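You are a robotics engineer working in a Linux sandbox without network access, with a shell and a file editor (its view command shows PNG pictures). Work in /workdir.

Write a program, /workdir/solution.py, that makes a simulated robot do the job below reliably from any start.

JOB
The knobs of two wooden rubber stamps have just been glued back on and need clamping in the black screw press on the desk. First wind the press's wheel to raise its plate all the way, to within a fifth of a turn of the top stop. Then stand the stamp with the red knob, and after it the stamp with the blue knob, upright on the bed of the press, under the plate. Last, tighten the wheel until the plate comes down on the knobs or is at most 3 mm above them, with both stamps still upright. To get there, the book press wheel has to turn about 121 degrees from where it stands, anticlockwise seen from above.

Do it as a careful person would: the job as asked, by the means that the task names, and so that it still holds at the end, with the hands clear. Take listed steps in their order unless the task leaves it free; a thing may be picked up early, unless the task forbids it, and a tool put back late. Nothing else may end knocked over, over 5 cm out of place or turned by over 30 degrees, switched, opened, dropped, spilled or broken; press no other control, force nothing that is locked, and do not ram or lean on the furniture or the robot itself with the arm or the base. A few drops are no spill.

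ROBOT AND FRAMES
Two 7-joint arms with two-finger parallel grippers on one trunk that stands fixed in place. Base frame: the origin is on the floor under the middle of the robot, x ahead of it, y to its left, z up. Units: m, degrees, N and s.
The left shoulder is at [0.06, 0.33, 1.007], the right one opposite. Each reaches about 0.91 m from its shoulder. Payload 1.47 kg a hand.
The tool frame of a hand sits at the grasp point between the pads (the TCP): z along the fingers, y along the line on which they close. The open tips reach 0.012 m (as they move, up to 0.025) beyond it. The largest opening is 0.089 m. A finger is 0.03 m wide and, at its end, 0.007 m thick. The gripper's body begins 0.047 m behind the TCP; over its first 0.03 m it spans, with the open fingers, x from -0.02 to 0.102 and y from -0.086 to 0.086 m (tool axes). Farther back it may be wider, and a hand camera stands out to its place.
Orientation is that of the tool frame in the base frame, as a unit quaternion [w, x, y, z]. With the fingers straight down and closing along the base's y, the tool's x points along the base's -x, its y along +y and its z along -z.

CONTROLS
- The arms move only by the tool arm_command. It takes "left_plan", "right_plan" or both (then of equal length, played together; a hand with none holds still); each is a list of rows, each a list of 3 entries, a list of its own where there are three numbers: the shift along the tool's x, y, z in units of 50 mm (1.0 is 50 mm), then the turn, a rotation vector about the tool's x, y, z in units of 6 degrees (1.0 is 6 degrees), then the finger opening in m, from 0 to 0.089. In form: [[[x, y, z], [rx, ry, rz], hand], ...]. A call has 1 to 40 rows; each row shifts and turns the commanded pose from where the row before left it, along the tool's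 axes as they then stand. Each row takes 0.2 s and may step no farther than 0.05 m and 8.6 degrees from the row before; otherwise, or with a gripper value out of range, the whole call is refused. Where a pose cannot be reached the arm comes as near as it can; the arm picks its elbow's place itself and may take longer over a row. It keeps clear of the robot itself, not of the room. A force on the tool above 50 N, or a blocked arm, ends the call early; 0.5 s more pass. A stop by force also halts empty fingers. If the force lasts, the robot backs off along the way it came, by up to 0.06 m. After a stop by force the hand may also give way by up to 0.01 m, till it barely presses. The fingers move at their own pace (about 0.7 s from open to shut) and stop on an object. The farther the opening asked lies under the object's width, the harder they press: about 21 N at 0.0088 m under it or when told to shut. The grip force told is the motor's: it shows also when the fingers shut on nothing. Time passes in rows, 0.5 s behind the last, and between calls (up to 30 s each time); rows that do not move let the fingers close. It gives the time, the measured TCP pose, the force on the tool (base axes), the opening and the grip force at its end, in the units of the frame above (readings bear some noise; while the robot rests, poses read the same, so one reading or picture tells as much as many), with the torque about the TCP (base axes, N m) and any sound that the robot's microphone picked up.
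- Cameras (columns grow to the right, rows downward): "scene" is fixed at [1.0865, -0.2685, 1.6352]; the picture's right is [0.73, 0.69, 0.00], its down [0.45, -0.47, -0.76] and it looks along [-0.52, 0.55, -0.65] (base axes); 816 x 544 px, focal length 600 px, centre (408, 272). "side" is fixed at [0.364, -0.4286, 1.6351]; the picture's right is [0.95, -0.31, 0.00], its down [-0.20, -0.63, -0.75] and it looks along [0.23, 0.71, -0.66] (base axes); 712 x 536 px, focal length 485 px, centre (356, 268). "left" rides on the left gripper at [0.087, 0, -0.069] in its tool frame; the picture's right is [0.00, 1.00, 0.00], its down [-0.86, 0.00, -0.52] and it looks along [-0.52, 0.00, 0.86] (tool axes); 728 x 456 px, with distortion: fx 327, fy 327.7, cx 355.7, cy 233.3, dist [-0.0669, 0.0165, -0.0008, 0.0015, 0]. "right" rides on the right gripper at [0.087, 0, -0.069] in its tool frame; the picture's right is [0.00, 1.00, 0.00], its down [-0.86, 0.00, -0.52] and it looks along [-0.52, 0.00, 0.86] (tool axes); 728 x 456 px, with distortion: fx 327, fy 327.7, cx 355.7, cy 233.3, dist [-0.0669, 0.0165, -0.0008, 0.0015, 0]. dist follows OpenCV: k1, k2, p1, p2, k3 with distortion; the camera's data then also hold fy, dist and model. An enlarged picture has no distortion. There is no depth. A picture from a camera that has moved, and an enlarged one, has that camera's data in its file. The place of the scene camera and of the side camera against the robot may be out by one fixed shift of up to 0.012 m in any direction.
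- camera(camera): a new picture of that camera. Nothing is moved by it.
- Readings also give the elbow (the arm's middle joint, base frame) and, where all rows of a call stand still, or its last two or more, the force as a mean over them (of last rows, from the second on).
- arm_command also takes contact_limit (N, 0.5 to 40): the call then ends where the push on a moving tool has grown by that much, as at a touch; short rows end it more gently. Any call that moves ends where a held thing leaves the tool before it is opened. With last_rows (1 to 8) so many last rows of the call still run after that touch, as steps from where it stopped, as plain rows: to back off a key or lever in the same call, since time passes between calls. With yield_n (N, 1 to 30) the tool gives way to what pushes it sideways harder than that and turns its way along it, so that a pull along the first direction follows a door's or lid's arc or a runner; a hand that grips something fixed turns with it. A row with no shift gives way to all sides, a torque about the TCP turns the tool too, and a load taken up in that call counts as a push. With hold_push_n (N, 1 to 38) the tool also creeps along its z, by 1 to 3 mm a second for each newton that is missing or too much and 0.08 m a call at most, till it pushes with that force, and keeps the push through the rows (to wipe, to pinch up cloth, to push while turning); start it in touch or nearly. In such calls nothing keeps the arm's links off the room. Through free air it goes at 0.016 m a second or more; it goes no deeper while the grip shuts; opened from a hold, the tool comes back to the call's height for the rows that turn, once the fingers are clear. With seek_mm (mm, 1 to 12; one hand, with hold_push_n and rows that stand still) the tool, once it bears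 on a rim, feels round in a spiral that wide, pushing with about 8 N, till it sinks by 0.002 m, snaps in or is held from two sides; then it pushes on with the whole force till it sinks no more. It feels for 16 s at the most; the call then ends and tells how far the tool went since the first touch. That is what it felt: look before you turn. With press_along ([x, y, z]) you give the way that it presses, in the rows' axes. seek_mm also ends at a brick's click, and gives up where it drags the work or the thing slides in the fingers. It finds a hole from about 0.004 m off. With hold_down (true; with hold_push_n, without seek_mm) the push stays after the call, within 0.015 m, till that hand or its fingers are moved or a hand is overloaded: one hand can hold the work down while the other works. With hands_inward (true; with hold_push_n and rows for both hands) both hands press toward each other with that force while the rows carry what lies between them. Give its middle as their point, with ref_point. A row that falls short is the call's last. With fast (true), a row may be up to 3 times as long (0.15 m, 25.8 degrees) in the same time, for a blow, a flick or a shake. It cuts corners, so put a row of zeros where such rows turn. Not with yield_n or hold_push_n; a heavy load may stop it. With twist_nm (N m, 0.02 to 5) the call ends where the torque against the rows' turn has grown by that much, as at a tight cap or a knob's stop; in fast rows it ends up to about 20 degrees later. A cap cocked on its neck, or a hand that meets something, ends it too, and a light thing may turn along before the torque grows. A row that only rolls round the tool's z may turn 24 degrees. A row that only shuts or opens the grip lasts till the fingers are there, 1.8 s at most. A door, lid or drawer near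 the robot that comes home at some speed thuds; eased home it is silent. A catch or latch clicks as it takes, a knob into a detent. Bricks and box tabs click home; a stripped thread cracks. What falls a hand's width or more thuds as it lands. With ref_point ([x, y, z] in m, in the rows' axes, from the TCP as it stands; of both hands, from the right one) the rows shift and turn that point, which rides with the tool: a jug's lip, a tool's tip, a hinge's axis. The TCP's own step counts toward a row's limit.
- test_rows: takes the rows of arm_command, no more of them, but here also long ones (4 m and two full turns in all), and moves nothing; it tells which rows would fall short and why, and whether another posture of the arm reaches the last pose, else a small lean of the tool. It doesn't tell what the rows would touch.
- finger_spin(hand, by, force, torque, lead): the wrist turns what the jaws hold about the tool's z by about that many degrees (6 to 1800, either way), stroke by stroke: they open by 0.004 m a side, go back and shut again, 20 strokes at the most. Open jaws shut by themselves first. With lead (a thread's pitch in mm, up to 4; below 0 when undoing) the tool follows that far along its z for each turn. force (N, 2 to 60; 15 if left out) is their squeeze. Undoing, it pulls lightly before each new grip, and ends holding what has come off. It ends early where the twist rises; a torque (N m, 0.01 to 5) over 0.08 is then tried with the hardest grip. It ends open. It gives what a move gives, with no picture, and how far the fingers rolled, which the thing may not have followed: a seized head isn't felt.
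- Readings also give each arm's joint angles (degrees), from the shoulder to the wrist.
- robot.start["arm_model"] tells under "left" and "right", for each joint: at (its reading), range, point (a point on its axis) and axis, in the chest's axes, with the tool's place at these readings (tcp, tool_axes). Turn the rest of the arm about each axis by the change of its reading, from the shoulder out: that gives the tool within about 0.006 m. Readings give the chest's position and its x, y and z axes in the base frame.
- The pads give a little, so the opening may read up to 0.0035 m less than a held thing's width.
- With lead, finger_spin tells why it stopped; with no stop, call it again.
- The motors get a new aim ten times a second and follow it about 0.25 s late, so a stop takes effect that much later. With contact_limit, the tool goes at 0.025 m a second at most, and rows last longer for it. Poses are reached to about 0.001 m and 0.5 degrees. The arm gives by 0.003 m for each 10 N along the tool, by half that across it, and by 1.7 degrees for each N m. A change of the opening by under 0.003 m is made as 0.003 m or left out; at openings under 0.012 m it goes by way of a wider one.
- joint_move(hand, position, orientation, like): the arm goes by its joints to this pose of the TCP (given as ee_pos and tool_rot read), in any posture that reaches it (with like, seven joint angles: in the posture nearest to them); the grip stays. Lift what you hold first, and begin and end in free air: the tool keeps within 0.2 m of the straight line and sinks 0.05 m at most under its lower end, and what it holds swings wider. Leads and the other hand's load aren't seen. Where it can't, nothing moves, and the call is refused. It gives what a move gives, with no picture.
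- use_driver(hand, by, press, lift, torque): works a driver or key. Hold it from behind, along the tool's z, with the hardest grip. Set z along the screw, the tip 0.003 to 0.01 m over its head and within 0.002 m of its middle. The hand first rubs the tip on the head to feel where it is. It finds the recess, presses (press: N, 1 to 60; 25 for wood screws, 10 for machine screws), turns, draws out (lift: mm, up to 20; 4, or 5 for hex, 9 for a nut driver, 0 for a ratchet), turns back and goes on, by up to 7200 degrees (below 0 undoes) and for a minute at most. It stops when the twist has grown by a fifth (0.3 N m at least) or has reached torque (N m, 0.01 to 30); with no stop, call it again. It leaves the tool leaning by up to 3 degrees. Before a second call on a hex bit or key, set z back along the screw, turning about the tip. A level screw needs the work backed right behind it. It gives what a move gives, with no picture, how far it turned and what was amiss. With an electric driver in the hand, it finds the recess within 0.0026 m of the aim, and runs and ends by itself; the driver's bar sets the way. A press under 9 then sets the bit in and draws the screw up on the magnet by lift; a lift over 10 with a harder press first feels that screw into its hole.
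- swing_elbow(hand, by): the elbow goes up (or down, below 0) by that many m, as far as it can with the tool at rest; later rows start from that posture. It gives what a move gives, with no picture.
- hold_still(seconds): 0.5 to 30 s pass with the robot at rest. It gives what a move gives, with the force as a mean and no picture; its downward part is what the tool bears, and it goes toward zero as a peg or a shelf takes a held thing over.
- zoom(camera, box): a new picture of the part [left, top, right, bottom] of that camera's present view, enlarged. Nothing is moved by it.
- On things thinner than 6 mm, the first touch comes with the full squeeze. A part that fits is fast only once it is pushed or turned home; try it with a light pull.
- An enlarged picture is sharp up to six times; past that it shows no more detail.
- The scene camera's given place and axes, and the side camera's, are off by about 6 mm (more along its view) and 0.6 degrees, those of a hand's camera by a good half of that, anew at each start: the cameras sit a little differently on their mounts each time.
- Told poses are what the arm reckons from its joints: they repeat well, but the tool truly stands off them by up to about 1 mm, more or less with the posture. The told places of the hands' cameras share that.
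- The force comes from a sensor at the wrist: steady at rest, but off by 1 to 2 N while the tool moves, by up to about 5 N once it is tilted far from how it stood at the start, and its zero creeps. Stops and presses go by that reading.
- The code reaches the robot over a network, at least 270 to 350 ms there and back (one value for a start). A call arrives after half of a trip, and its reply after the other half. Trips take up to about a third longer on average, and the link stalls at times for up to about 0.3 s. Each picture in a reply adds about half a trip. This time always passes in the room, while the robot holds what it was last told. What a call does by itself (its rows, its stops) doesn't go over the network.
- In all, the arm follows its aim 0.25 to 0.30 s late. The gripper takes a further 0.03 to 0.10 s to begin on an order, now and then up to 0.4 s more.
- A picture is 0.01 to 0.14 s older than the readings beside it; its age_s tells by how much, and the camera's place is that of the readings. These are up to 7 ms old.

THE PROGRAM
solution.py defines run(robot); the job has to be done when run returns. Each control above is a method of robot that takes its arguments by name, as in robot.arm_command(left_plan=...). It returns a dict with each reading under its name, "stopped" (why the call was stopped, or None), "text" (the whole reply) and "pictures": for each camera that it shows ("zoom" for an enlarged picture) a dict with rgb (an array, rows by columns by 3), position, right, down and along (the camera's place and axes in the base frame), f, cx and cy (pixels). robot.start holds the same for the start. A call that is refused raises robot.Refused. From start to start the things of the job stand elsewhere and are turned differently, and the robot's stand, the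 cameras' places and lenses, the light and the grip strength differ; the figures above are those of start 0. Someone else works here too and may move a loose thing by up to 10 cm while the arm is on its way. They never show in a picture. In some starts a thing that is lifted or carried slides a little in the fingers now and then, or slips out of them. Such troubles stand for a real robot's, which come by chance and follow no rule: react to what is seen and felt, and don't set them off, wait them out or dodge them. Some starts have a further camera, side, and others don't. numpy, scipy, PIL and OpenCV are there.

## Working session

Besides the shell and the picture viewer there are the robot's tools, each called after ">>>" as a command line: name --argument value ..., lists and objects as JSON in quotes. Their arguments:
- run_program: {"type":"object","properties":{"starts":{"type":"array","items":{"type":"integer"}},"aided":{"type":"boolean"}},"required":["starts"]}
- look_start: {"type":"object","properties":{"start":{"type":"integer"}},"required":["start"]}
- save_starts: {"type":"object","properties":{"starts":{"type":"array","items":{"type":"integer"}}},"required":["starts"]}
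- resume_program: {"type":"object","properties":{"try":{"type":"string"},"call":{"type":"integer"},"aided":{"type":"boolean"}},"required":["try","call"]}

Start 0 reads:
time_s: 0.0
left_ee_pos: [0.3018, 0.2499, 1.2514]
left_tool_rot: [0.0, 0.0, 1.0, 0.0]
left_force: [0.0, 0.0, 0.0]
left_torque: [0.0, 0.0, 0.0]
left_grip_width: 0.089
left_gripper_force: 0.1
left_joint angles: [58.4, -33.8, -19.7, 95.3, -12.1, 116.5, -143.6]
left_elbow: [0.0109, 0.443, 1.2778]
right_ee_pos: [0.3191, -0.0274, 1.2057]
right_tool_rot: [0.0, 0.0, 1.0, 0.0]
right_force: [0.0, 0.0, 0.0]
right_torque: [0.0, 0.0, 0.0]
right_grip_width: 0.089
right_gripper_force: 0.0
right_joint angles: [43.9, -9.4, 4.7, 87.2, 0.8, 102.1, -131.3]
right_elbow: [0.06, -0.3239, 1.3049]
chest position: [-0.0002, 0.0, 1.007]
chest axes: [[1.0, 0.0, 0.0], [0.0, 1.0, 0.0], [0.0, 0.0, 1.0]]
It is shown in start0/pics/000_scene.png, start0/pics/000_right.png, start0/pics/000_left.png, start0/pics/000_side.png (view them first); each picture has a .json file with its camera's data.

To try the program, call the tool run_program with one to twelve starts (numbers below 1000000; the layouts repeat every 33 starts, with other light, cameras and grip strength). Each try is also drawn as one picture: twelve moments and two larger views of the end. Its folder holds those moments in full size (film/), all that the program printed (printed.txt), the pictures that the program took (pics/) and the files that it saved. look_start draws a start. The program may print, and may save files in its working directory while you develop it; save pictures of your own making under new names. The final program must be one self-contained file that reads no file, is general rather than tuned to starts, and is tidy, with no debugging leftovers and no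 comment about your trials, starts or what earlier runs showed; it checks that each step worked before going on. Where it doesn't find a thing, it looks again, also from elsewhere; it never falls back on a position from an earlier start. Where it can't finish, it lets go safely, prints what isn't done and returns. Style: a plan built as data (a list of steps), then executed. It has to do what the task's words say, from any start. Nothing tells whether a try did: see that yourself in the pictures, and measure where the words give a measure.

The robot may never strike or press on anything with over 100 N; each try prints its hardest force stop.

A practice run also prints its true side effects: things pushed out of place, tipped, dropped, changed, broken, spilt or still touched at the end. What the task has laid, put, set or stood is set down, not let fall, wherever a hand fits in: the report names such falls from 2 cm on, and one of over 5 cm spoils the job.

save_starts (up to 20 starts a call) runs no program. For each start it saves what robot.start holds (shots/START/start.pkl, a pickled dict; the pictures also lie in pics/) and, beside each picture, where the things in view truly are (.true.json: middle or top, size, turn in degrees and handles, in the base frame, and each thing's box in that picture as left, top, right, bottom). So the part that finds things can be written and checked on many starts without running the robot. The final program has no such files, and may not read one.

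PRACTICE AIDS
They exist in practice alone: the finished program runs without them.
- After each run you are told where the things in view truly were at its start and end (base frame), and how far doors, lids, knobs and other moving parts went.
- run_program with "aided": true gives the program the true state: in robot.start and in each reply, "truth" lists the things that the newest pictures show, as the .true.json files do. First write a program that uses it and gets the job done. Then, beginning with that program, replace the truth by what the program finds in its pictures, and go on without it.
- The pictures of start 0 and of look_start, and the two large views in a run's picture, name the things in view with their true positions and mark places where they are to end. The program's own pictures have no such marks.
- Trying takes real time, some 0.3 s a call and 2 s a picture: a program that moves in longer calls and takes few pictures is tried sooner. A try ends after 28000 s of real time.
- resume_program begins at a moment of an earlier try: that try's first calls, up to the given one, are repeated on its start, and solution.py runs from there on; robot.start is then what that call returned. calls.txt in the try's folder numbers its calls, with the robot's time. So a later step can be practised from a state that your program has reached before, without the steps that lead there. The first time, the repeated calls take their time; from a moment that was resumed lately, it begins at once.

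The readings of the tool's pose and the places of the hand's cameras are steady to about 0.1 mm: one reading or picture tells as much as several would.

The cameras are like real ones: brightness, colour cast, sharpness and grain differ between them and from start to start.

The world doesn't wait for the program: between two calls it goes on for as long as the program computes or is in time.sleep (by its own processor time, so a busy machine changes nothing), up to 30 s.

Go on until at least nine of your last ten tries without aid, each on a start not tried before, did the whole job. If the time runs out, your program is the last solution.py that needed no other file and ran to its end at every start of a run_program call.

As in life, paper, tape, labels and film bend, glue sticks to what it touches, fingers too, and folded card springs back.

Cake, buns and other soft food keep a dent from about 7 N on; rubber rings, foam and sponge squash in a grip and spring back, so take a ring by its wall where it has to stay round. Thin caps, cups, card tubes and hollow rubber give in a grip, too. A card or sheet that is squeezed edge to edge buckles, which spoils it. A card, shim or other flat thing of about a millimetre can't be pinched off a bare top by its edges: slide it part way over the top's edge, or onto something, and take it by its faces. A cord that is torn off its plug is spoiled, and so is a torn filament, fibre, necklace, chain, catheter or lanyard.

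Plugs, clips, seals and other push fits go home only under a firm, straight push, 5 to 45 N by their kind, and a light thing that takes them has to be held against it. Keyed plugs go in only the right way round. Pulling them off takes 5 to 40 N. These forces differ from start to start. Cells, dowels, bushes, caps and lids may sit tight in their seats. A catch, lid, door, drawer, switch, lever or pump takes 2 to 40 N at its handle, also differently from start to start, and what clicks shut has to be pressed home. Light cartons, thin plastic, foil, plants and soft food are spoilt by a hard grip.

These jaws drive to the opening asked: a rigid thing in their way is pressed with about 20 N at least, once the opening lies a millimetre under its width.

```bash
cd /workdir; ls -laR . | head -50; cat start0/pics/*.json; nproc; python3 -c "import cv2, scipy, numpy; print(cv2.__version__, scipy.__version__, numpy.__version__)"; pip list 2>/dev/null
```

```text
.:
total 16
drwxr-xr-x  4 agent agent 4096 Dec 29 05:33 .
drwxr-xr-x 22 root  root  4096 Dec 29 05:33 ..
drwxr-xr-x  2 agent agent 4096 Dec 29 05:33 pics
drwxr-xr-x  3 agent agent 4096 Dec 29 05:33 start0

./pics:
total 8
drwxr-xr-x 2 agent agent 4096 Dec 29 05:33 .
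drwxr-xr-x 4 agent agent 4096 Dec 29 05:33 ..

./start0:
total 12
drwxr-xr-x 3 agent agent 4096 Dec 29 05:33 .
drwxr-xr-x 4 agent agent 4096 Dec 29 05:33 ..
drwxr-xr-x 2 agent agent 4096 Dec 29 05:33 pics

./start0/pics:
total 1956
drwxr-xr-x 2 agent agent   4096 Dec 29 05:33 .
drwxr-xr-x 3 agent agent   4096 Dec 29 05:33 ..
-rw-r--r-- 1 agent agent    274 Jan  1  1970 000_left.json
-rw-r--r-- 1 agent agent 445481 Jan  1  1970 000_left.png
-rw-r--r-- 1 agent agent    276 Jan  1  1970 000_right.json
-rw-r--r-- 1 agent agent 390286 Jan  1  1970 000_right.png
-rw-r--r-- 1 agent agent    198 Jan  1  1970 000_scene.json
-rw-r--r-- 1 agent agent 686832 Jan  1  1970 000_scene.png
-rw-r--r-- 1 agent agent    198 Jan  1  1970 000_side.json
-rw-r--r-- 1 agent agent 450525 Jan  1  1970 000_side.png
{"position": [0.2152, 0.2497, 1.321], "right": [-0.0006, 1.0, -0.0004], "down": [0.8568, 0.0007, 0.5156], "along": [0.5156, -0.0001, -0.8568], "f": 327.0, "cx": 355.7, "cy": 233.3, "fy": 327.7, "dist": [-0.0669, 0.0165, -0.0008, 0.0015, 0], "model": "radial", "age_s": 0.02}{"position": [0.2327, -0.0273, 1.2751], "right": [-0.0001, 1.0, -0.0013], "down": [0.8565, 0.0008, 0.5162], "along": [0.5162, -0.001, -0.8565], "f": 327.0, "cx": 355.7, "cy": 233.3, "fy": 327.7, "dist": [-0.0669, 0.0165, -0.0008, 0.0015, 0], "model": "radial", "age_s": 0.029}{"position": [1.0865, -0.2685, 1.6352], "right": [0.7253, 0.6884, 0.0], "down": [0.4505, -0.4746, -0.7562], "along": [-0.5206, 0.5485, -0.6544], "f": 600.4, "cx": 408.0, "cy": 272.0, "age_s": 0.031}{"position": [0.364, -0.4286, 1.6351], "right": [0.9508, -0.3098, 0.0], "down": [-0.2045, -0.6277, -0.7511], "along": [0.2327, 0.7141, -0.6602], "f": 485.4, "cx": 356.0, "cy": 268.0, "age_s": 0.034}2
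4.12.0 1.16.1 2.3.5
```

View /workdir/start0/pics/000_scene.png

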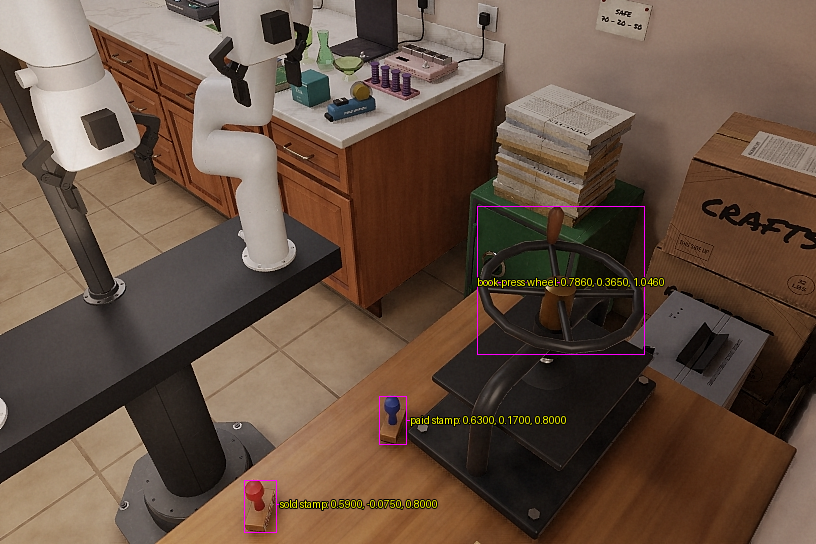

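View /workdir/start0/pics/000_right.png

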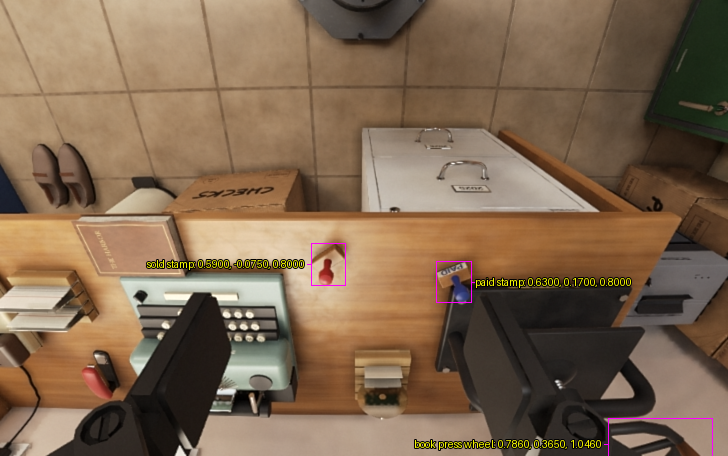

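View /workdir/start0/pics/000_left.png

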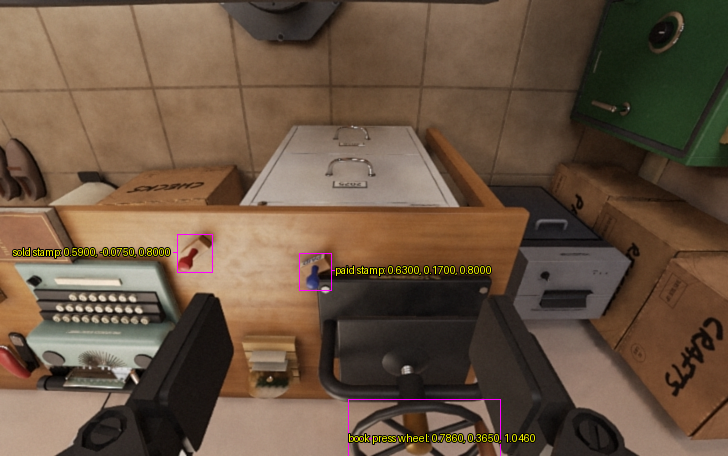

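View /workdir/start0/pics/000_side.png

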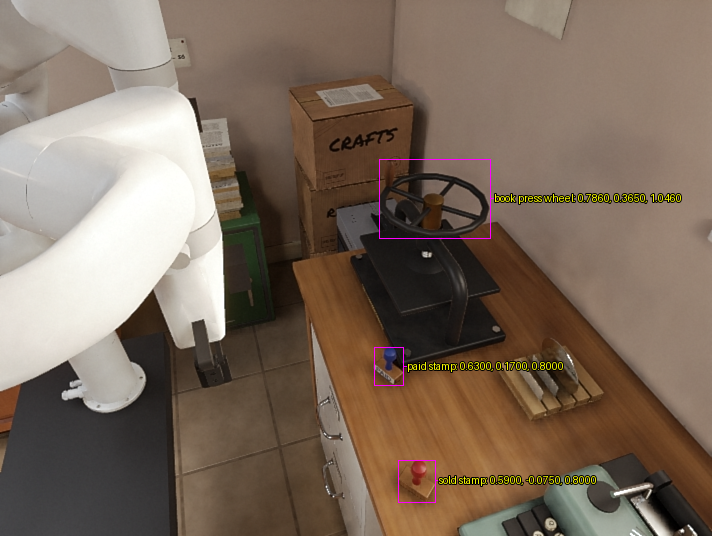

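>>> save_starts --starts '[0,1,2,3,4,5,6,7,8,9,10,11,12,13,14,15,16,17,18,19]'

```text
shots/0: start.pkl, pics/000_scene.true.json, pics/000_right.true.json, pics/000_left.true.json, pics/000_side.true.json
shots/1: start.pkl, pics/000_scene.true.json, pics/000_right.true.json, pics/000_left.true.json, pics/000_side.true.json
shots/2: start.pkl, pics/000_scene.true.json, pics/000_right.true.json, pics/000_left.true.json, pics/000_side.true.json
shots/3: start.pkl, pics/000_scene.true.json, pics/000_right.true.json, pics/000_left.true.json, pics/000_side.true.json
shots/4: start.pkl, pics/000_scene.true.json, pics/000_right.true.json, pics/000_left.true.json, pics/000_side.true.json
shots/5: start.pkl, pics/000_scene.true.json, pics/000_right.true.json, pics/000_left.true.json, pics/000_side.true.json
shots/6: start.pkl, pics/000_scene.true.json, pics/000_right.true.json, pics/000_left.true.json, pics/000_side.true.json
shots/7: start.pkl, pics/000_scene.true.json, pics/000_right.true.json, pics/000_left.true.json, pics/000_side.true.json
shots/8: start.pkl, pics/000_scene.true.json, pics/000_right.true.json, pics/000_left.true.json, pics/000_side.true.json
shots/9: start.pkl, pics/000_scene.true.json, pics/000_right.true.json, pics/000_left.true.json, pics/000_side.true.json
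shots/10: start.pkl, pics/000_scene.true.json, pics/000_right.true.json, pics/000_left.true.json, pics/000_side.true.json
shots/11: start.pkl, pics/000_scene.true.json, pics/000_right.true.json, pics/000_left.true.json, pics/000_side.true.json
shots/12: start.pkl, pics/000_scene.true.json, pics/000_right.true.json, pics/000_left.true.json, pics/000_side.true.json
shots/13: start.pkl, pics/000_scene.true.json, pics/000_right.true.json, pics/000_left.true.json, pics/000_side.true.json
shots/14: start.pkl, pics/000_scene.true.json, pics/000_right.true.json, pics/000_left.true.json, pics/000_side.true.json
shots/15: start.pkl, pics/000_scene.true.json, pics/000_right.true.json, pics/000_left.true.json, pics/000_side.true.json
shots/16: start.pkl, pics/000_scene.true.json, pics/000_right.true.json, pics/000_left.true.json, pics/000_side.true.json
shots/17: start.pkl, pics/000_scene.true.json, pics/000_right.true.json, pics/000_left.true.json, pics/000_side.true.json
shots/18: start.pkl, pics/000_scene.true.json, pics/000_right.true.json, pics/000_left.true.json, pics/000_side.true.json
shots/19: start.pkl, pics/000_scene.true.json, pics/000_right.true.json, pics/000_left.true.json, pics/000_side.true.json
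```

```bash
cd /workdir; ls -R shots | head -40; cat shots/0/pics/*scene.true.json; python3 -c "
import pickle
d=pickle.load(open('shots/0/start.pkl','rb'))
for k,v in d.items():
    if k=='pictures':
        for c,p in v.items(): print(c,{a:(b.shape if hasattr(b,'shape') else b) for a,b in p.items()})
    else: print(k,':',v)
"
```

```text
shots:
0
1
10
11
12
13
14
15
16
17
18
19
2
3
4
5
6
7
8
9

shots/0:
pics
start.pkl

shots/0/pics:
000_left.json
000_left.png
000_left.true.json
000_right.json
000_right.png
000_right.true.json
000_scene.json
000_scene.png
000_scene.true.json
000_side.json
000_side.png
000_side.true.json

{"time_s": 0.0, "things": [{"name": "book press wheel", "centre": [0.786, 0.365, 1.046], "handles": [[0.72, 0.445, 1.096]], "moves": "turns", "axis": [0.0, 0.0, -1.0], "pivot": [0.79, 0.36, 1.051], "now": 140.5, "shut_open": [0.0, 1425.0], "box": [477, 206, 644, 354]}, {"name": "sold stamp", "centre": [0.59, -0.075, 0.8], "size": [0.06, 0.03, 0.08], "yaw": 127.0, "tilt": 0, "foot_top_z": [0.76, 0.84], "box": [244, 480, 276, 532]}, {"name": "paid stamp", "centre": [0.63, 0.17, 0.8], "size": [0.06, 0.03, 0.08], "yaw": -64.0, "tilt": 0, "foot_top_z": [0.76, 0.84], "box": [379, 396, 406, 444]}]}stopped : None
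text : time_s: 0.0
left_ee_pos: [0.3018, 0.2499, 1.2514]
left_tool_rot: [0.0, 0.0, 1.0, 0.0]
left_force: [0.0, 0.0, 0.0]
left_torque: [0.0, 0.0, 0.0]
left_grip_width: 0.089
left_gripper_force: 0.1
left_joint angles: [58.4, -33.8, -19.7, 95.3, -12.1, 116.5, -143.6]
left_elbow: [0.0109, 0.443, 1.2778]
right_ee_pos: [0.3191, -0.0274, 1.2057]
right_tool_rot: [0.0, 0.0, 1.0, 0.0]
right_force: [0.0, 0.0, 0.0]
right_torque: [0.0, 0.0, 0.0]
right_grip_width: 0.089
right_gripper_force: 0.0
right_joint angles: [43.9, -9.4, 4.7, 87.2, 0.8, 102.1, -131.3]
right_elbow: [0.06, -0.3239, 1.3049]
chest position: [-0.0002, 0.0, 1.007]
chest axes: [[1.0, 0.0, 0.0], [0.0, 1.0, 0.0], [0.0, 0.0, 1.0]]
time_s : 0.0
left_ee_pos : [0.3018, 0.2499, 1.2514]
left_tool_rot : [0.0, 0.0, 1.0, 0.0]
left_force : [0.0, 0.0, 0.0]
left_torque : [0.0, 0.0, 0.0]
left_grip_width : 0.089
left_gripper_force : 0.1
left_joint angles : [58.4, -33.8, -19.7, 95.3, -12.1, 116.5, -143.6]
left_elbow : [0.0109, 0.443, 1.2778]
right_ee_pos : [0.3191, -0.0274, 1.2057]
right_tool_rot : [0.0, 0.0, 1.0, 0.0]
right_force : [0.0, 0.0, 0.0]
right_torque : [0.0, 0.0, 0.0]
right_grip_width : 0.089
right_gripper_force : 0.0
right_joint angles : [43.9, -9.4, 4.7, 87.2, 0.8, 102.1, -131.3]
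right_elbow : [0.06, -0.3239, 1.3049]
chest position : [-0.0002, 0.0, 1.007]
chest axes : [[1.0, 0.0, 0.0], [0.0, 1.0, 0.0], [0.0, 0.0, 1.0]]
scene {'position': (3,), 'right': (3,), 'down': (3,), 'along': (3,), 'f': 600.4, 'cx': 408.0, 'cy': 272.0, 'age_s': 0.031, 'rgb': (544, 816, 3)}
right {'position': (3,), 'right': (3,), 'down': (3,), 'along': (3,), 'f': 327.0, 'cx': 355.7, 'cy': 233.3, 'fy': 327.7, 'dist': (5,), 'model': 'radial', 'age_s': 0.029, 'rgb': (456, 728, 3)}
left {'position': (3,), 'right': (3,), 'down': (3,), 'along': (3,), 'f': 327.0, 'cx': 355.7, 'cy': 233.3, 'fy': 327.7, 'dist': (5,), 'model': 'radial', 'age_s': 0.02, 'rgb': (456, 728, 3)}
side {'position': (3,), 'right': (3,), 'down': (3,), 'along': (3,), 'f': 485.4, 'cx': 356.0, 'cy': 268.0, 'age_s': 0.034, 'rgb': (536, 712, 3)}
arm_model : {'left': {'at': [58.42, -33.84, -19.73, 95.26, -12.14, 116.51, -143.62], 'range': [[-175.0, 175.0], [-116.0, 118.0], [-175.0, 175.0], [-3.0, 181.0], [-175.0, 175.0], [-95.0, 178.0], [-175.0, 175.0]], 'point': [[0.06, 0.33, 0.0], [0.06, 0.33, 0.0], [-0.0254, 0.469, 0.2434], [0.0112, 0.4433, 0.2709], [0.2405, 0.2947, 0.4914], [0.2405, 0.2947, 0.4914], [0.3017, 0.2497, 0.3943]], 'axis': [[0.0, 0.0, -1.0], [0.8519, 0.5237, 0.0], [0.2916, -0.4744, -0.8306], [0.655, 0.7318, -0.188], [-0.7209, 0.5307, -0.4458], [0.5927, 0.8054, 0.0003], [0.0004, -0.0007, 1.0]], 'slides': [False, False, False, False, False, False, False], 'tcp': [0.3016, 0.2498, 0.2445], 'tool_axes': [[-1.0, -0.0004, 0.0004], [-0.0004, 1.0, 0.0007], [-0.0004, 0.0007, -1.0]]}, 'right': {'at': [43.87, -9.42, 4.73, 87.24, 0.78, 102.14, -131.29], 'range': [[-175.0, 175.0], [-116.0, 118.0], [-175.0, 175.0], [-3.0, 181.0], [-175.0, 175.0], [-95.0, 178.0], [-175.0, 175.0]], 'point': [[0.06, -0.33, 0.0], [0.06, -0.33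, 0.0], [0.0254, -0.3632, 0.2891], [0.0596, -0.3243, 0.2976], [0.269, -0.0843, 0.4454], [0.269, -0.0843, 0.4454], [0.3192, -0.0272, 0.3485]], 'axis': [[0.0, 0.0, 1.0], [-0.6931, 0.7209, 0.0], [-0.118, -0.1134, 0.9865], [-0.7494, 0.662, -0.0135], [0.6451, 0.7345, 0.2104], [-0.7513, 0.6599, -0.0002], [0.0002, 0.0, -1.0]], 'slides': [False, False, False, False, False, False, False], 'tcp': [0.3192, -0.0272, 0.1987], 'tool_axes': [[-1.0, 0.0, -0.0002], [0.0, 1.0, 0.0], [0.0002, 0.0, -1.0]]}}
```

>>> save_starts --starts '[20,21,22,23,24,25,26,27,28,29,30,31,32]'

```text
shots/20: start.pkl, pics/000_scene.true.json, pics/000_right.true.json, pics/000_left.true.json, pics/000_side.true.json
shots/21: start.pkl, pics/000_scene.true.json, pics/000_right.true.json, pics/000_left.true.json, pics/000_side.true.json
shots/22: start.pkl, pics/000_scene.true.json, pics/000_right.true.json, pics/000_left.true.json, pics/000_side.true.json
shots/23: start.pkl, pics/000_scene.true.json, pics/000_right.true.json, pics/000_left.true.json, pics/000_side.true.json
shots/24: start.pkl, pics/000_scene.true.json, pics/000_right.true.json, pics/000_left.true.json, pics/000_side.true.json
shots/25: start.pkl, pics/000_scene.true.json, pics/000_right.true.json, pics/000_left.true.json, pics/000_side.true.json
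shots/26: start.pkl, pics/000_scene.true.json, pics/000_right.true.json, pics/000_left.true.json, pics/000_side.true.json
shots/27: start.pkl, pics/000_scene.true.json, pics/000_right.true.json, pics/000_left.true.json, pics/000_side.true.json
shots/28: start.pkl, pics/000_scene.true.json, pics/000_right.true.json, pics/000_left.true.json, pics/000_side.true.json
shots/29: start.pkl, pics/000_scene.true.json, pics/000_right.true.json, pics/000_left.true.json, pics/000_side.true.json
shots/30: start.pkl, pics/000_scene.true.json, pics/000_right.true.json, pics/000_left.true.json, pics/000_side.true.json
shots/31: start.pkl, pics/000_scene.true.json, pics/000_right.true.json, pics/000_left.true.json, pics/000_side.true.json
shots/32: start.pkl, pics/000_scene.true.json, pics/000_right.true.json, pics/000_left.true.json, pics/000_side.true.json
```

```bash
cd /workdir; cat > summ.py <<'E'
import json,glob,pickle,os,sys
for s in sorted(int(x) for x in os.listdir('shots')):
    d=pickle.load(open(f'shots/{s}/start.pkl','rb'))
    th={}
    for f in glob.glob(f'shots/{s}/pics/*.true.json'):
        for t in json.load(open(f))['things']: th[t['name']]=t
    print(s,list(d['pictures']),'chest',d['chest position'],'L',d['left_ee_pos'],'R',d['right_ee_pos'])
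    for n,t in th.items():
        print('    ',{k:v for k,v in t.items() if k not in('box','moves','axis','tilt')})
E
python3 summ.py
```

```text
0 ['scene', 'right', 'left', 'side'] chest [-0.0002, 0.0, 1.007] L [0.3018, 0.2499, 1.2514] R [0.3191, -0.0274, 1.2057]
     {'name': 'book press wheel', 'centre': [0.786, 0.365, 1.046], 'handles': [[0.72, 0.445, 1.096]], 'pivot': [0.79, 0.36, 1.051], 'now': 140.5, 'shut_open': [0.0, 1425.0]}
     {'name': 'sold stamp', 'centre': [0.59, -0.075, 0.8], 'size': [0.06, 0.03, 0.08], 'yaw': 127.0, 'foot_top_z': [0.76, 0.84]}
     {'name': 'paid stamp', 'centre': [0.63, 0.17, 0.8], 'size': [0.06, 0.03, 0.08], 'yaw': -64.0, 'foot_top_z': [0.76, 0.84]}
1 ['scene', 'right', 'left', 'side'] chest [-0.0, 0.0001, 1.0071] L [0.3082, 0.2418, 1.2941] R [0.3135, -0.0653, 1.2313]
     {'name': 'book press wheel', 'centre': [0.786, 0.215, 1.046], 'handles': [[0.72, 0.295, 1.096]], 'pivot': [0.79, 0.21, 1.051], 'now': 140.5, 'shut_open': [0.0, 1425.0]}
     {'name': 'sold stamp', 'centre': [0.538, -0.171, 0.8], 'size': [0.06, 0.03, 0.08], 'yaw': 121.0, 'foot_top_z': [0.76, 0.84]}
     {'name': 'paid stamp', 'centre': [0.639, 0.078, 0.8], 'size': [0.06, 0.03, 0.08], 'yaw': -101.0, 'foot_top_z': [0.76, 0.84]}
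2 ['scene', 'right', 'left', 'side'] chest [-0.0001, -0.0001, 1.0069] L [0.2723, 0.2813, 1.3105] R [0.3196, -0.0226, 1.2057]
     {'name': 'book press wheel', 'centre': [0.786, 0.315, 1.046], 'handles': [[0.72, 0.395, 1.096]], 'pivot': [0.79, 0.31, 1.051], 'now': 140.5, 'shut_open': [0.0, 1425.0]}
     {'name': 'sold stamp', 'centre': [0.603, 0.003, 0.8], 'size': [0.06, 0.03, 0.08], 'yaw': -48.0, 'foot_top_z': [0.76, 0.84]}
     {'name': 'paid stamp', 'centre': [0.563, 0.129, 0.8], 'size': [0.06, 0.03, 0.08], 'yaw': -83.0, 'foot_top_z': [0.76, 0.84]}
3 ['scene', 'right', 'left', 'side'] chest [-0.0001, -0.0, 1.007] L [0.3082, 0.2417, 1.2583] R [0.3881, -0.054, 1.2424]
     {'name': 'book press wheel', 'centre': [0.786, 0.315, 1.046], 'handles': [[0.72, 0.395, 1.096]], 'pivot': [0.79, 0.31, 1.051], 'now': 140.5, 'shut_open': [0.0, 1425.0]}
     {'name': 'sold stamp', 'centre': [0.638, -0.076, 0.8], 'size': [0.06, 0.03, 0.08], 'yaw': -178.0, 'foot_top_z': [0.76, 0.84]}
     {'name': 'paid stamp', 'centre': [0.53, 0.087, 0.8], 'size': [0.06, 0.03, 0.08], 'yaw': -107.0, 'foot_top_z': [0.76, 0.84]}
4 ['scene', 'right', 'left', 'side'] chest [0.0, 0.0002, 1.007] L [0.2949, 0.2579, 1.2891] R [0.3195, -0.0154, 1.2542]
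     {'name': 'book press wheel', 'centre': [0.786, 0.315, 1.046], 'handles': [[0.72, 0.395, 1.096]], 'pivot': [0.79, 0.31, 1.051], 'now': 140.5, 'shut_open': [0.0, 1425.0]}
     {'name': 'sold stamp', 'centre': [0.639, -0.031, 0.8], 'size': [0.06, 0.03, 0.08], 'yaw': -84.0, 'foot_top_z': [0.76, 0.84]}
     {'name': 'paid stamp', 'centre': [0.575, 0.039, 0.8], 'size': [0.06, 0.03, 0.08], 'yaw': 122.0, 'foot_top_z': [0.76, 0.84]}
5 ['scene', 'right', 'left', 'side'] chest [-0.0, 0.0002, 1.007] L [0.328, 0.2128, 1.2663] R [0.3135, -0.0632, 1.2766]
     {'name': 'book press wheel', 'centre': [0.786, 0.265, 1.046], 'handles': [[0.72, 0.345, 1.096]], 'pivot': [0.79, 0.26, 1.051], 'now': 140.5, 'shut_open': [0.0, 1425.0]}
     {'name': 'sold stamp', 'centre': [0.592, -0.092, 0.8], 'size': [0.06, 0.03, 0.08], 'yaw': 154.0, 'foot_top_z': [0.76, 0.84]}
     {'name': 'paid stamp', 'centre': [0.632, 0.177, 0.8], 'size': [0.06, 0.03, 0.08], 'yaw': -120.0, 'foot_top_z': [0.76, 0.84]}
6 ['scene', 'right', 'left', 'side'] chest [0.0001, 0.0001, 1.007] L [0.2675, 0.2862, 1.2577] R [0.3207, -0.0011, 1.2056]
     {'name': 'book press wheel', 'centre': [0.786, 0.365, 1.046], 'handles': [[0.72, 0.445, 1.096]], 'pivot': [0.79, 0.36, 1.051], 'now': 140.5, 'shut_open': [0.0, 1425.0]}
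     {'name': 'sold stamp', 'centre': [0.638, -0.089, 0.8], 'size': [0.06, 0.03, 0.08], 'yaw': -168.0, 'foot_top_z': [0.76, 0.84]}
     {'name': 'paid stamp', 'centre': [0.594, -0.019, 0.8], 'size': [0.06, 0.03, 0.08], 'yaw': -132.0, 'foot_top_z': [0.76, 0.84]}
7 ['scene', 'right', 'left', 'side'] chest [-0.0001, 0.0001, 1.007] L [0.244, 0.3062, 1.2834] R [0.3205, -0.0008, 1.2053]
     {'name': 'book press wheel', 'centre': [0.786, 0.365, 1.046], 'handles': [[0.72, 0.445, 1.096]], 'pivot': [0.79, 0.36, 1.051], 'now': 140.5, 'shut_open': [0.0, 1425.0]}
     {'name': 'sold stamp', 'centre': [0.573, 0.06, 0.8], 'size': [0.06, 0.03, 0.08], 'yaw': -41.0, 'foot_top_z': [0.76, 0.84]}
     {'name': 'paid stamp', 'centre': [0.559, 0.213, 0.8], 'size': [0.06, 0.03, 0.08], 'yaw': 39.0, 'foot_top_z': [0.76, 0.84]}
8 ['scene', 'right', 'left', 'side'] chest [-0.0, 0.0, 1.007] L [0.3028, 0.2481, 1.2509] R [0.3204, -0.0025, 1.2262]
     {'name': 'book press wheel', 'centre': [0.786, 0.365, 1.046], 'handles': [[0.72, 0.445, 1.096]], 'pivot': [0.79, 0.36, 1.051], 'now': 140.5, 'shut_open': [0.0, 1425.0]}
     {'name': 'sold stamp', 'centre': [0.542, -0.044, 0.8], 'size': [0.06, 0.03, 0.08], 'yaw': 32.0, 'foot_top_z': [0.76, 0.84]}
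     {'name': 'paid stamp', 'centre': [0.619, 0.0, 0.8], 'size': [0.06, 0.03, 0.08], 'yaw': 122.0, 'foot_top_z': [0.76, 0.84]}
9 ['scene', 'right', 'left', 'side'] chest [-0.0001, -0.0, 1.0071] L [0.2425, 0.2091, 1.3064] R [0.3204, 0.0111, 1.2053]
     {'name': 'book press wheel', 'centre': [0.786, 0.365, 1.046], 'handles': [[0.72, 0.445, 1.096]], 'pivot': [0.79, 0.36, 1.051], 'now': 140.5, 'shut_open': [0.0, 1425.0]}
     {'name': 'sold stamp', 'centre': [0.64, 0.009, 0.8], 'size': [0.06, 0.03, 0.08], 'yaw': -99.0, 'foot_top_z': [0.76, 0.84]}
     {'name': 'paid stamp', 'centre': [0.555, 0.071, 0.8], 'size': [0.06, 0.03, 0.08], 'yaw': -60.0, 'foot_top_z': [0.76, 0.84]}
10 ['scene', 'right', 'left', 'side'] chest [0.0001, 0.0, 1.0071] L [0.2254, 0.2281, 1.3006] R [0.3165, -0.0502, 1.275]
     {'name': 'book press wheel', 'centre': [0.786, 0.315, 1.046], 'handles': [[0.72, 0.395, 1.096]], 'pivot': [0.79, 0.31, 1.051], 'now': 140.5, 'shut_open': [0.0, 1425.0]}
     {'name': 'sold stamp', 'centre': [0.631, -0.093, 0.8], 'size': [0.06, 0.03, 0.08], 'yaw': 79.0, 'foot_top_z': [0.76, 0.84]}
     {'name': 'paid stamp', 'centre': [0.602, 0.03, 0.8], 'size': [0.06, 0.03, 0.08], 'yaw': -33.0, 'foot_top_z': [0.76, 0.84]}
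11 ['scene', 'right', 'left', 'side'] chest [-0.0001, -0.0001, 1.0071] L [0.2972, 0.2552, 1.2967] R [0.3196, -0.0167, 1.2051]
     {'name': 'book press wheel', 'centre': [0.786, 0.365, 1.046], 'handles': [[0.72, 0.445, 1.096]], 'pivot': [0.79, 0.36, 1.051], 'now': 140.5, 'shut_open': [0.0, 1425.0]}
     {'name': 'sold stamp', 'centre': [0.59, -0.04, 0.8], 'size': [0.06, 0.03, 0.08], 'yaw': -81.0, 'foot_top_z': [0.76, 0.84]}
     {'name': 'paid stamp', 'centre': [0.638, 0.034, 0.8], 'size': [0.06, 0.03, 0.08], 'yaw': -152.0, 'foot_top_z': [0.76, 0.84]}
12 ['scene', 'right', 'left', 'side'] chest [-0.0, 0.0001, 1.007] L [0.321, 0.2236, 1.2745] R [0.3209, -0.0112, 1.2495]
     {'name': 'book press wheel', 'centre': [0.786, 0.265, 1.046], 'handles': [[0.72, 0.345, 1.096]], 'pivot': [0.79, 0.26, 1.051], 'now': 140.5, 'shut_open': [0.0, 1425.0]}
     {'name': 'sold stamp', 'centre': [0.539, -0.053, 0.8], 'size': [0.06, 0.03, 0.08], 'yaw': 109.0, 'foot_top_z': [0.76, 0.84]}
     {'name': 'paid stamp', 'centre': [0.615, 0.096, 0.8], 'size': [0.06, 0.03, 0.08], 'yaw': -27.0, 'foot_top_z': [0.76, 0.84]}
13 ['scene', 'right', 'left', 'side'] chest [0.0001, -0.0001, 1.007] L [0.2396, 0.213, 1.2901] R [0.3206, -0.0168, 1.2057]
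     {'name': 'book press wheel', 'centre': [0.786, 0.265, 1.046], 'handles': [[0.72, 0.345, 1.096]], 'pivot': [0.79, 0.26, 1.051], 'now': 140.5, 'shut_open': [0.0, 1425.0]}
     {'name': 'sold stamp', 'centre': [0.604, 0.002, 0.8], 'size': [0.06, 0.03, 0.08], 'yaw': -175.0, 'foot_top_z': [0.76, 0.84]}
     {'name': 'paid stamp', 'centre': [0.623, 0.089, 0.8], 'size': [0.06, 0.03, 0.08], 'yaw': -74.0, 'foot_top_z': [0.76, 0.84]}
14 ['scene', 'right', 'left', 'side'] chest [0.0, 0.0, 1.0069] L [0.2521, 0.1974, 1.3028] R [0.3204, 0.0027, 1.2051]
     {'name': 'book press wheel', 'centre': [0.786, 0.315, 1.046], 'handles': [[0.72, 0.395, 1.096]], 'pivot': [0.79, 0.31, 1.051], 'now': 140.5, 'shut_open': [0.0, 1425.0]}
     {'name': 'sold stamp', 'centre': [0.599, 0.036, 0.8], 'size': [0.06, 0.03, 0.08], 'yaw': -125.0, 'foot_top_z': [0.76, 0.84]}
     {'name': 'paid stamp', 'centre': [0.534, 0.119, 0.8], 'size': [0.06, 0.03, 0.08], 'yaw': -35.0, 'foot_top_z': [0.76, 0.84]}
15 ['scene', 'right', 'left', 'side'] chest [-0.0, 0.0001, 1.0072] L [0.3554, 0.1637, 1.2573] R [0.3671, -0.1346, 1.2057]
     {'name': 'book press wheel', 'centre': [0.786, 0.115, 1.046], 'handles': [[0.72, 0.195, 1.096]], 'pivot': [0.79, 0.11, 1.051], 'now': 140.5, 'shut_open': [0.0, 1425.0]}
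     {'name': 'sold stamp', 'centre': [0.593, -0.278, 0.8], 'size': [0.06, 0.03, 0.08], 'yaw': 77.0, 'foot_top_z': [0.76, 0.84]}
     {'name': 'paid stamp', 'centre': [0.637, -0.181, 0.8], 'size': [0.06, 0.03, 0.08], 'yaw': 52.0, 'foot_top_z': [0.76, 0.84]}
16 ['scene', 'right', 'left', 'side'] chest [0.0002, -0.0002, 1.0069] L [0.2571, 0.1911, 1.3136] R [0.3149, -0.0565, 1.2649]
     {'name': 'book press wheel', 'centre': [0.786, 0.315, 1.046], 'handles': [[0.72, 0.395, 1.096]], 'pivot': [0.79, 0.31, 1.051], 'now': 140.5, 'shut_open': [0.0, 1425.0]}
     {'name': 'sold stamp', 'centre': [0.625, -0.075, 0.8], 'size': [0.06, 0.03, 0.08], 'yaw': 35.0, 'foot_top_z': [0.76, 0.84]}
     {'name': 'paid stamp', 'centre': [0.548, 0.122, 0.8], 'size': [0.06, 0.03, 0.08], 'yaw': 20.0, 'foot_top_z': [0.76, 0.84]}
17 ['scene', 'right', 'left', 'side'] chest [0.0, 0.0001, 1.007] L [0.3194, 0.2262, 1.277] R [0.3193, -0.0286, 1.2055]
     {'name': 'book press wheel', 'centre': [0.786, 0.315, 1.046], 'handles': [[0.72, 0.395, 1.096]], 'pivot': [0.79, 0.31, 1.051], 'now': 140.5, 'shut_open': [0.0, 1425.0]}
     {'name': 'sold stamp', 'centre': [0.552, -0.039, 0.8], 'size': [0.06, 0.03, 0.08], 'yaw': -91.0, 'foot_top_z': [0.76, 0.84]}
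     {'name': 'paid stamp', 'centre': [0.636, 0.005, 0.8], 'size': [0.06, 0.03, 0.08], 'yaw': 9.0, 'foot_top_z': [0.76, 0.84]}
18 ['scene', 'right', 'left', 'side'] chest [-0.0, 0.0001, 1.0069] L [0.3169, 0.2292, 1.2401] R [0.3871, -0.0569, 1.2053]
     {'name': 'book press wheel', 'centre': [0.786, 0.315, 1.046], 'handles': [[0.72, 0.395, 1.096]], 'pivot': [0.79, 0.31, 1.051], 'now': 140.5, 'shut_open': [0.0, 1425.0]}
     {'name': 'sold stamp', 'centre': [0.576, -0.039, 0.8], 'size': [0.06, 0.03, 0.08], 'yaw': 122.0, 'foot_top_z': [0.76, 0.84]}
     {'name': 'paid stamp', 'centre': [0.636, -0.017, 0.8], 'size': [0.06, 0.03, 0.08], 'yaw': 89.0, 'foot_top_z': [0.76, 0.84]}
19 ['scene', 'right', 'left', 'side'] chest [0.0002, 0.0001, 1.0071] L [0.2887, 0.2645, 1.2344] R [0.3188, -0.0292, 1.2056]
     {'name': 'book press wheel', 'centre': [0.786, 0.315, 1.046], 'handles': [[0.72, 0.395, 1.096]], 'pivot': [0.79, 0.31, 1.051], 'now': 140.5, 'shut_open': [0.0, 1425.0]}
     {'name': 'sold stamp', 'centre': [0.533, -0.052, 0.8], 'size': [0.06, 0.03, 0.08], 'yaw': -167.0, 'foot_top_z': [0.76, 0.84]}
     {'name': 'paid stamp', 'centre': [0.623, 0.145, 0.8], 'size': [0.06, 0.03, 0.08], 'yaw': -143.0, 'foot_top_z': [0.76, 0.84]}
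20 ['scene', 'right', 'left', 'side'] chest [0.0, 0.0, 1.0068] L [0.2714, 0.2821, 1.3075] R [0.3195, 0.0215, 1.2485]
     {'name': 'book press wheel', 'centre': [0.368, 0.814, 1.046], 'handles': [[0.265, 0.824, 1.096]], 'pivot': [0.375, 0.813, 1.051], 'now': 140.5, 'shut_open': [0.0, 1425.0]}
     {'name': 'sold stamp', 'centre': [0.409, 0.496, 0.8], 'size': [0.06, 0.03, 0.08], 'yaw': 162.0, 'foot_top_z': [0.76, 0.84]}
     {'name': 'paid stamp', 'centre': [0.311, 0.543, 0.8], 'size': [0.06, 0.03, 0.08], 'yaw': -158.0, 'foot_top_z': [0.76, 0.84]}
21 ['scene', 'right', 'left', 'side'] chest [0.0, 0.0, 1.0071] L [0.2797, 0.1554, 1.2974] R [0.3147, -0.0607, 1.2596]
     {'name': 'book press wheel', 'centre': [0.786, 0.215, 1.046], 'handles': [[0.72, 0.295, 1.096]], 'pivot': [0.79, 0.21, 1.051], 'now': 140.5, 'shut_open': [0.0, 1425.0]}
     {'name': 'sold stamp', 'centre': [0.56, -0.256, 0.8], 'size': [0.06, 0.03, 0.08], 'yaw': -122.0, 'foot_top_z': [0.76, 0.84]}
     {'name': 'paid stamp', 'centre': [0.608, -0.137, 0.8], 'size': [0.06, 0.03, 0.08], 'yaw': 121.0, 'foot_top_z': [0.76, 0.84]}
22 ['scene', 'right', 'left', 'side'] chest [-0.0001, 0.0, 1.0069] L [0.2627, 0.1828, 1.3181] R [0.3807, -0.0916, 1.2053]
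     {'name': 'book press wheel', 'centre': [0.786, 0.215, 1.046], 'handles': [[0.72, 0.295, 1.096]], 'pivot': [0.79, 0.21, 1.051], 'now': 140.5, 'shut_open': [0.0, 1425.0]}
     {'name': 'sold stamp', 'centre': [0.568, -0.184, 0.8], 'size': [0.06, 0.03, 0.08], 'yaw': 125.0, 'foot_top_z': [0.76, 0.84]}
     {'name': 'paid stamp', 'centre': [0.616, -0.043, 0.8], 'size': [0.06, 0.03, 0.08], 'yaw': 140.0, 'foot_top_z': [0.76, 0.84]}
23 ['scene', 'right', 'left', 'side'] chest [-0.0, 0.0002, 1.007] L [0.1529, 0.6086, 1.2825] R [0.3186, 0.0348, 1.2054]
     {'name': 'book press wheel', 'centre': [0.368, 0.814, 1.046], 'handles': [[0.265, 0.824, 1.096]], 'pivot': [0.375, 0.813, 1.051], 'now': 140.5, 'shut_open': [0.0, 1425.0]}
     {'name': 'sold stamp', 'centre': [0.581, 0.341, 0.8], 'size': [0.06, 0.03, 0.08], 'yaw': -150.0, 'foot_top_z': [0.76, 0.84]}
     {'name': 'paid stamp', 'centre': [0.472, 0.401, 0.8], 'size': [0.06, 0.03, 0.08], 'yaw': -18.0, 'foot_top_z': [0.76, 0.84]}
24 ['scene', 'right', 'left', 'side'] chest [-0.0001, -0.0001, 1.0069] L [0.31, 0.2391, 1.2595] R [0.32, -0.007, 1.2276]
     {'name': 'book press wheel', 'centre': [0.786, 0.365, 1.046], 'handles': [[0.72, 0.445, 1.096]], 'pivot': [0.79, 0.36, 1.051], 'now': 140.5, 'shut_open': [0.0, 1425.0]}
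     {'name': 'sold stamp', 'centre': [0.527, -0.125, 0.8], 'size': [0.06, 0.03, 0.08], 'yaw': -109.0, 'foot_top_z': [0.76, 0.84]}
     {'name': 'paid stamp', 'centre': [0.606, -0.019, 0.8], 'size': [0.06, 0.03, 0.08], 'yaw': 43.0, 'foot_top_z': [0.76, 0.84]}
25 ['scene', 'right', 'left', 'side'] chest [0.0, -0.0001, 1.007] L [0.3087, 0.2412, 1.2455] R [0.3147, -0.0611, 1.2759]
     {'name': 'book press wheel', 'centre': [0.786, 0.215, 1.046], 'handles': [[0.72, 0.295, 1.096]], 'pivot': [0.79, 0.21, 1.051], 'now': 140.5, 'shut_open': [0.0, 1425.0]}
     {'name': 'sold stamp', 'centre': [0.633, -0.196, 0.8], 'size': [0.06, 0.03, 0.08], 'yaw': 83.0, 'foot_top_z': [0.76, 0.84]}
     {'name': 'paid stamp', 'centre': [0.554, -0.084, 0.8], 'size': [0.06, 0.03, 0.08], 'yaw': 161.0, 'foot_top_z': [0.76, 0.84]}
26 ['scene', 'right', 'left', 'side'] chest [-0.0, -0.0, 1.007] L [0.3175, 0.2293, 1.2509] R [0.3198, -0.0258, 1.2052]
     {'name': 'book press wheel', 'centre': [0.786, 0.315, 1.046], 'handles': [[0.72, 0.395, 1.096]], 'pivot': [0.79, 0.31, 1.051], 'now': 140.5, 'shut_open': [0.0, 1425.0]}
     {'name': 'sold stamp', 'centre': [0.533, -0.107, 0.8], 'size': [0.06, 0.03, 0.08], 'yaw': -59.0, 'foot_top_z': [0.76, 0.84]}
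     {'name': 'paid stamp', 'centre': [0.626, -0.086, 0.8], 'size': [0.06, 0.03, 0.08], 'yaw': 81.0, 'foot_top_z': [0.76, 0.84]}
27 ['scene', 'right', 'left', 'side'] chest [-0.0001, 0.0001, 1.007] L [0.3598, 0.3485, 1.2697] R [0.3201, 0.0109, 1.2053]
     {'name': 'book press wheel', 'centre': [0.786, 0.365, 1.046], 'handles': [[0.72, 0.445, 1.096]], 'pivot': [0.79, 0.36, 1.051], 'now': 140.5, 'shut_open': [0.0, 1425.0]}
     {'name': 'sold stamp', 'centre': [0.635, 0.075, 0.8], 'size': [0.06, 0.03, 0.08], 'yaw': -115.0, 'foot_top_z': [0.76, 0.84]}
     {'name': 'paid stamp', 'centre': [0.55, 0.265, 0.8], 'size': [0.06, 0.03, 0.08], 'yaw': 12.0, 'foot_top_z': [0.76, 0.84]}
28 ['scene', 'right', 'left', 'side'] chest [0.0001, 0.0, 1.0071] L [0.2927, 0.2594, 1.3046] R [0.3199, -0.0207, 1.2059]
     {'name': 'book press wheel', 'centre': [0.786, 0.365, 1.046], 'handles': [[0.72, 0.445, 1.096]], 'pivot': [0.79, 0.36, 1.051], 'now': 140.5, 'shut_open': [0.0, 1425.0]}
     {'name': 'sold stamp', 'centre': [0.539, -0.041, 0.8], 'size': [0.06, 0.03, 0.08], 'yaw': 127.0, 'foot_top_z': [0.76, 0.84]}
     {'name': 'paid stamp', 'centre': [0.638, 0.068, 0.8], 'size': [0.06, 0.03, 0.08], 'yaw': -67.0, 'foot_top_z': [0.76, 0.84]}
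29 ['scene', 'right', 'left', 'side'] chest [-0.0001, -0.0, 1.0071] L [0.2675, 0.1759, 1.3128] R [0.3876, -0.0554, 1.232]
     {'name': 'book press wheel', 'centre': [0.786, 0.265, 1.046], 'handles': [[0.72, 0.345, 1.096]], 'pivot': [0.79, 0.26, 1.051], 'now': 140.5, 'shut_open': [0.0, 1425.0]}
     {'name': 'sold stamp', 'centre': [0.576, -0.236, 0.8], 'size': [0.06, 0.03, 0.08], 'yaw': 109.0, 'foot_top_z': [0.76, 0.84]}
     {'name': 'paid stamp', 'centre': [0.577, -0.125, 0.8], 'size': [0.06, 0.03, 0.08], 'yaw': 61.0, 'foot_top_z': [0.76, 0.84]}
30 ['scene', 'right', 'left', 'side'] chest [0.0002, 0.0001, 1.0069] L [0.3202, -0.0012, 1.2056] R [0.3713, -0.4062, 1.2417]
     {'name': 'book press wheel', 'centre': [0.814, -0.298, 1.046], 'handles': [[0.824, -0.195, 1.096]], 'pivot': [0.813, -0.304, 1.051], 'now': 140.5, 'shut_open': [0.0, 1425.0]}
     {'name': 'sold stamp', 'centre': [0.403, -0.494, 0.8], 'size': [0.06, 0.03, 0.08], 'yaw': 107.0, 'foot_top_z': [0.76, 0.84]}
     {'name': 'paid stamp', 'centre': [0.556, -0.273, 0.8], 'size': [0.06, 0.03, 0.08], 'yaw': -60.0, 'foot_top_z': [0.76, 0.84]}
31 ['scene', 'right', 'left', 'side'] chest [-0.0001, 0.0, 1.0069] L [0.2817, 0.2718, 1.3049] R [0.3206, -0.0121, 1.2057]
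     {'name': 'book press wheel', 'centre': [0.786, 0.365, 1.046], 'handles': [[0.72, 0.445, 1.096]], 'pivot': [0.79, 0.36, 1.051], 'now': 140.5, 'shut_open': [0.0, 1425.0]}
     {'name': 'sold stamp', 'centre': [0.548, 0.013, 0.8], 'size': [0.06, 0.03, 0.08], 'yaw': 61.0, 'foot_top_z': [0.76, 0.84]}
     {'name': 'paid stamp', 'centre': [0.617, 0.098, 0.8], 'size': [0.06, 0.03, 0.08], 'yaw': 120.0, 'foot_top_z': [0.76, 0.84]}
32 ['scene', 'right', 'left', 'side'] chest [0.0001, 0.0001, 1.0068] L [0.3219, 0.2244, 1.275] R [0.3886, -0.0479, 1.2058]
     {'name': 'book press wheel', 'centre': [0.786, 0.315, 1.046], 'handles': [[0.72, 0.395, 1.096]], 'pivot': [0.79, 0.31, 1.051], 'now': 140.5, 'shut_open': [0.0, 1425.0]}
     {'name': 'sold stamp', 'centre': [0.578, -0.182, 0.8], 'size': [0.06, 0.03, 0.08], 'yaw': 137.0, 'foot_top_z': [0.76, 0.84]}
     {'name': 'paid stamp', 'centre': [0.528, -0.027, 0.8], 'size': [0.06, 0.03, 0.08], 'yaw': -105.0, 'foot_top_z': [0.76, 0.84]}
```

```bash
cd /workdir; cat > mont.py <<'E'
import sys,cv2,numpy as np
def mont(files,out,cols=3,w=600,labels=None):
    ims=[]
    for i,f in enumerate(files):
        im=cv2.imread(f) if isinstance(f,str) else f
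        h=int(im.shape[0]*w/im.shape[1]); im=cv2.resize(im,(w,h),interpolation=cv2.INTER_AREA if w<im.shape[1] else cv2.INTER_CUBIC)
        cv2.putText(im,labels[i] if labels else (f[-34:] if isinstance(f,str) else str(i)),(5,18),0,0.55,(0,255,255),1)
        ims.append(im)
    H=max(i.shape[0] for i in ims)
    ims=[np.pad(i,((0,H-i.shape[0]),(0,0),(0,0))) for i in ims]
    while len(ims)%cols: ims.append(np.zeros_like(ims[0]))
    cv2.imwrite(out,np.vstack([np.hstack(ims[i:i+cols]) for i in range(0,len(ims),cols)]))
if __name__=='__main__':
    mont(sys.argv[4:],sys.argv[1],int(sys.argv[2]),int(sys.argv[3]))
E
mkdir -p view; python3 mont.py view/a.png 3 660 $(for s in 1 2 4 8 15 18 20 23 30; do echo shots/$s/pics/000_scene.png; done);  python3 mont.py view/b.png 3 660 $(for s in 20 23 30; do echo shots/$s/pics/000_side.png shots/$s/pics/000_left.png shots/$s/pics/000_right.png; done)
```

```text
(no output)
```

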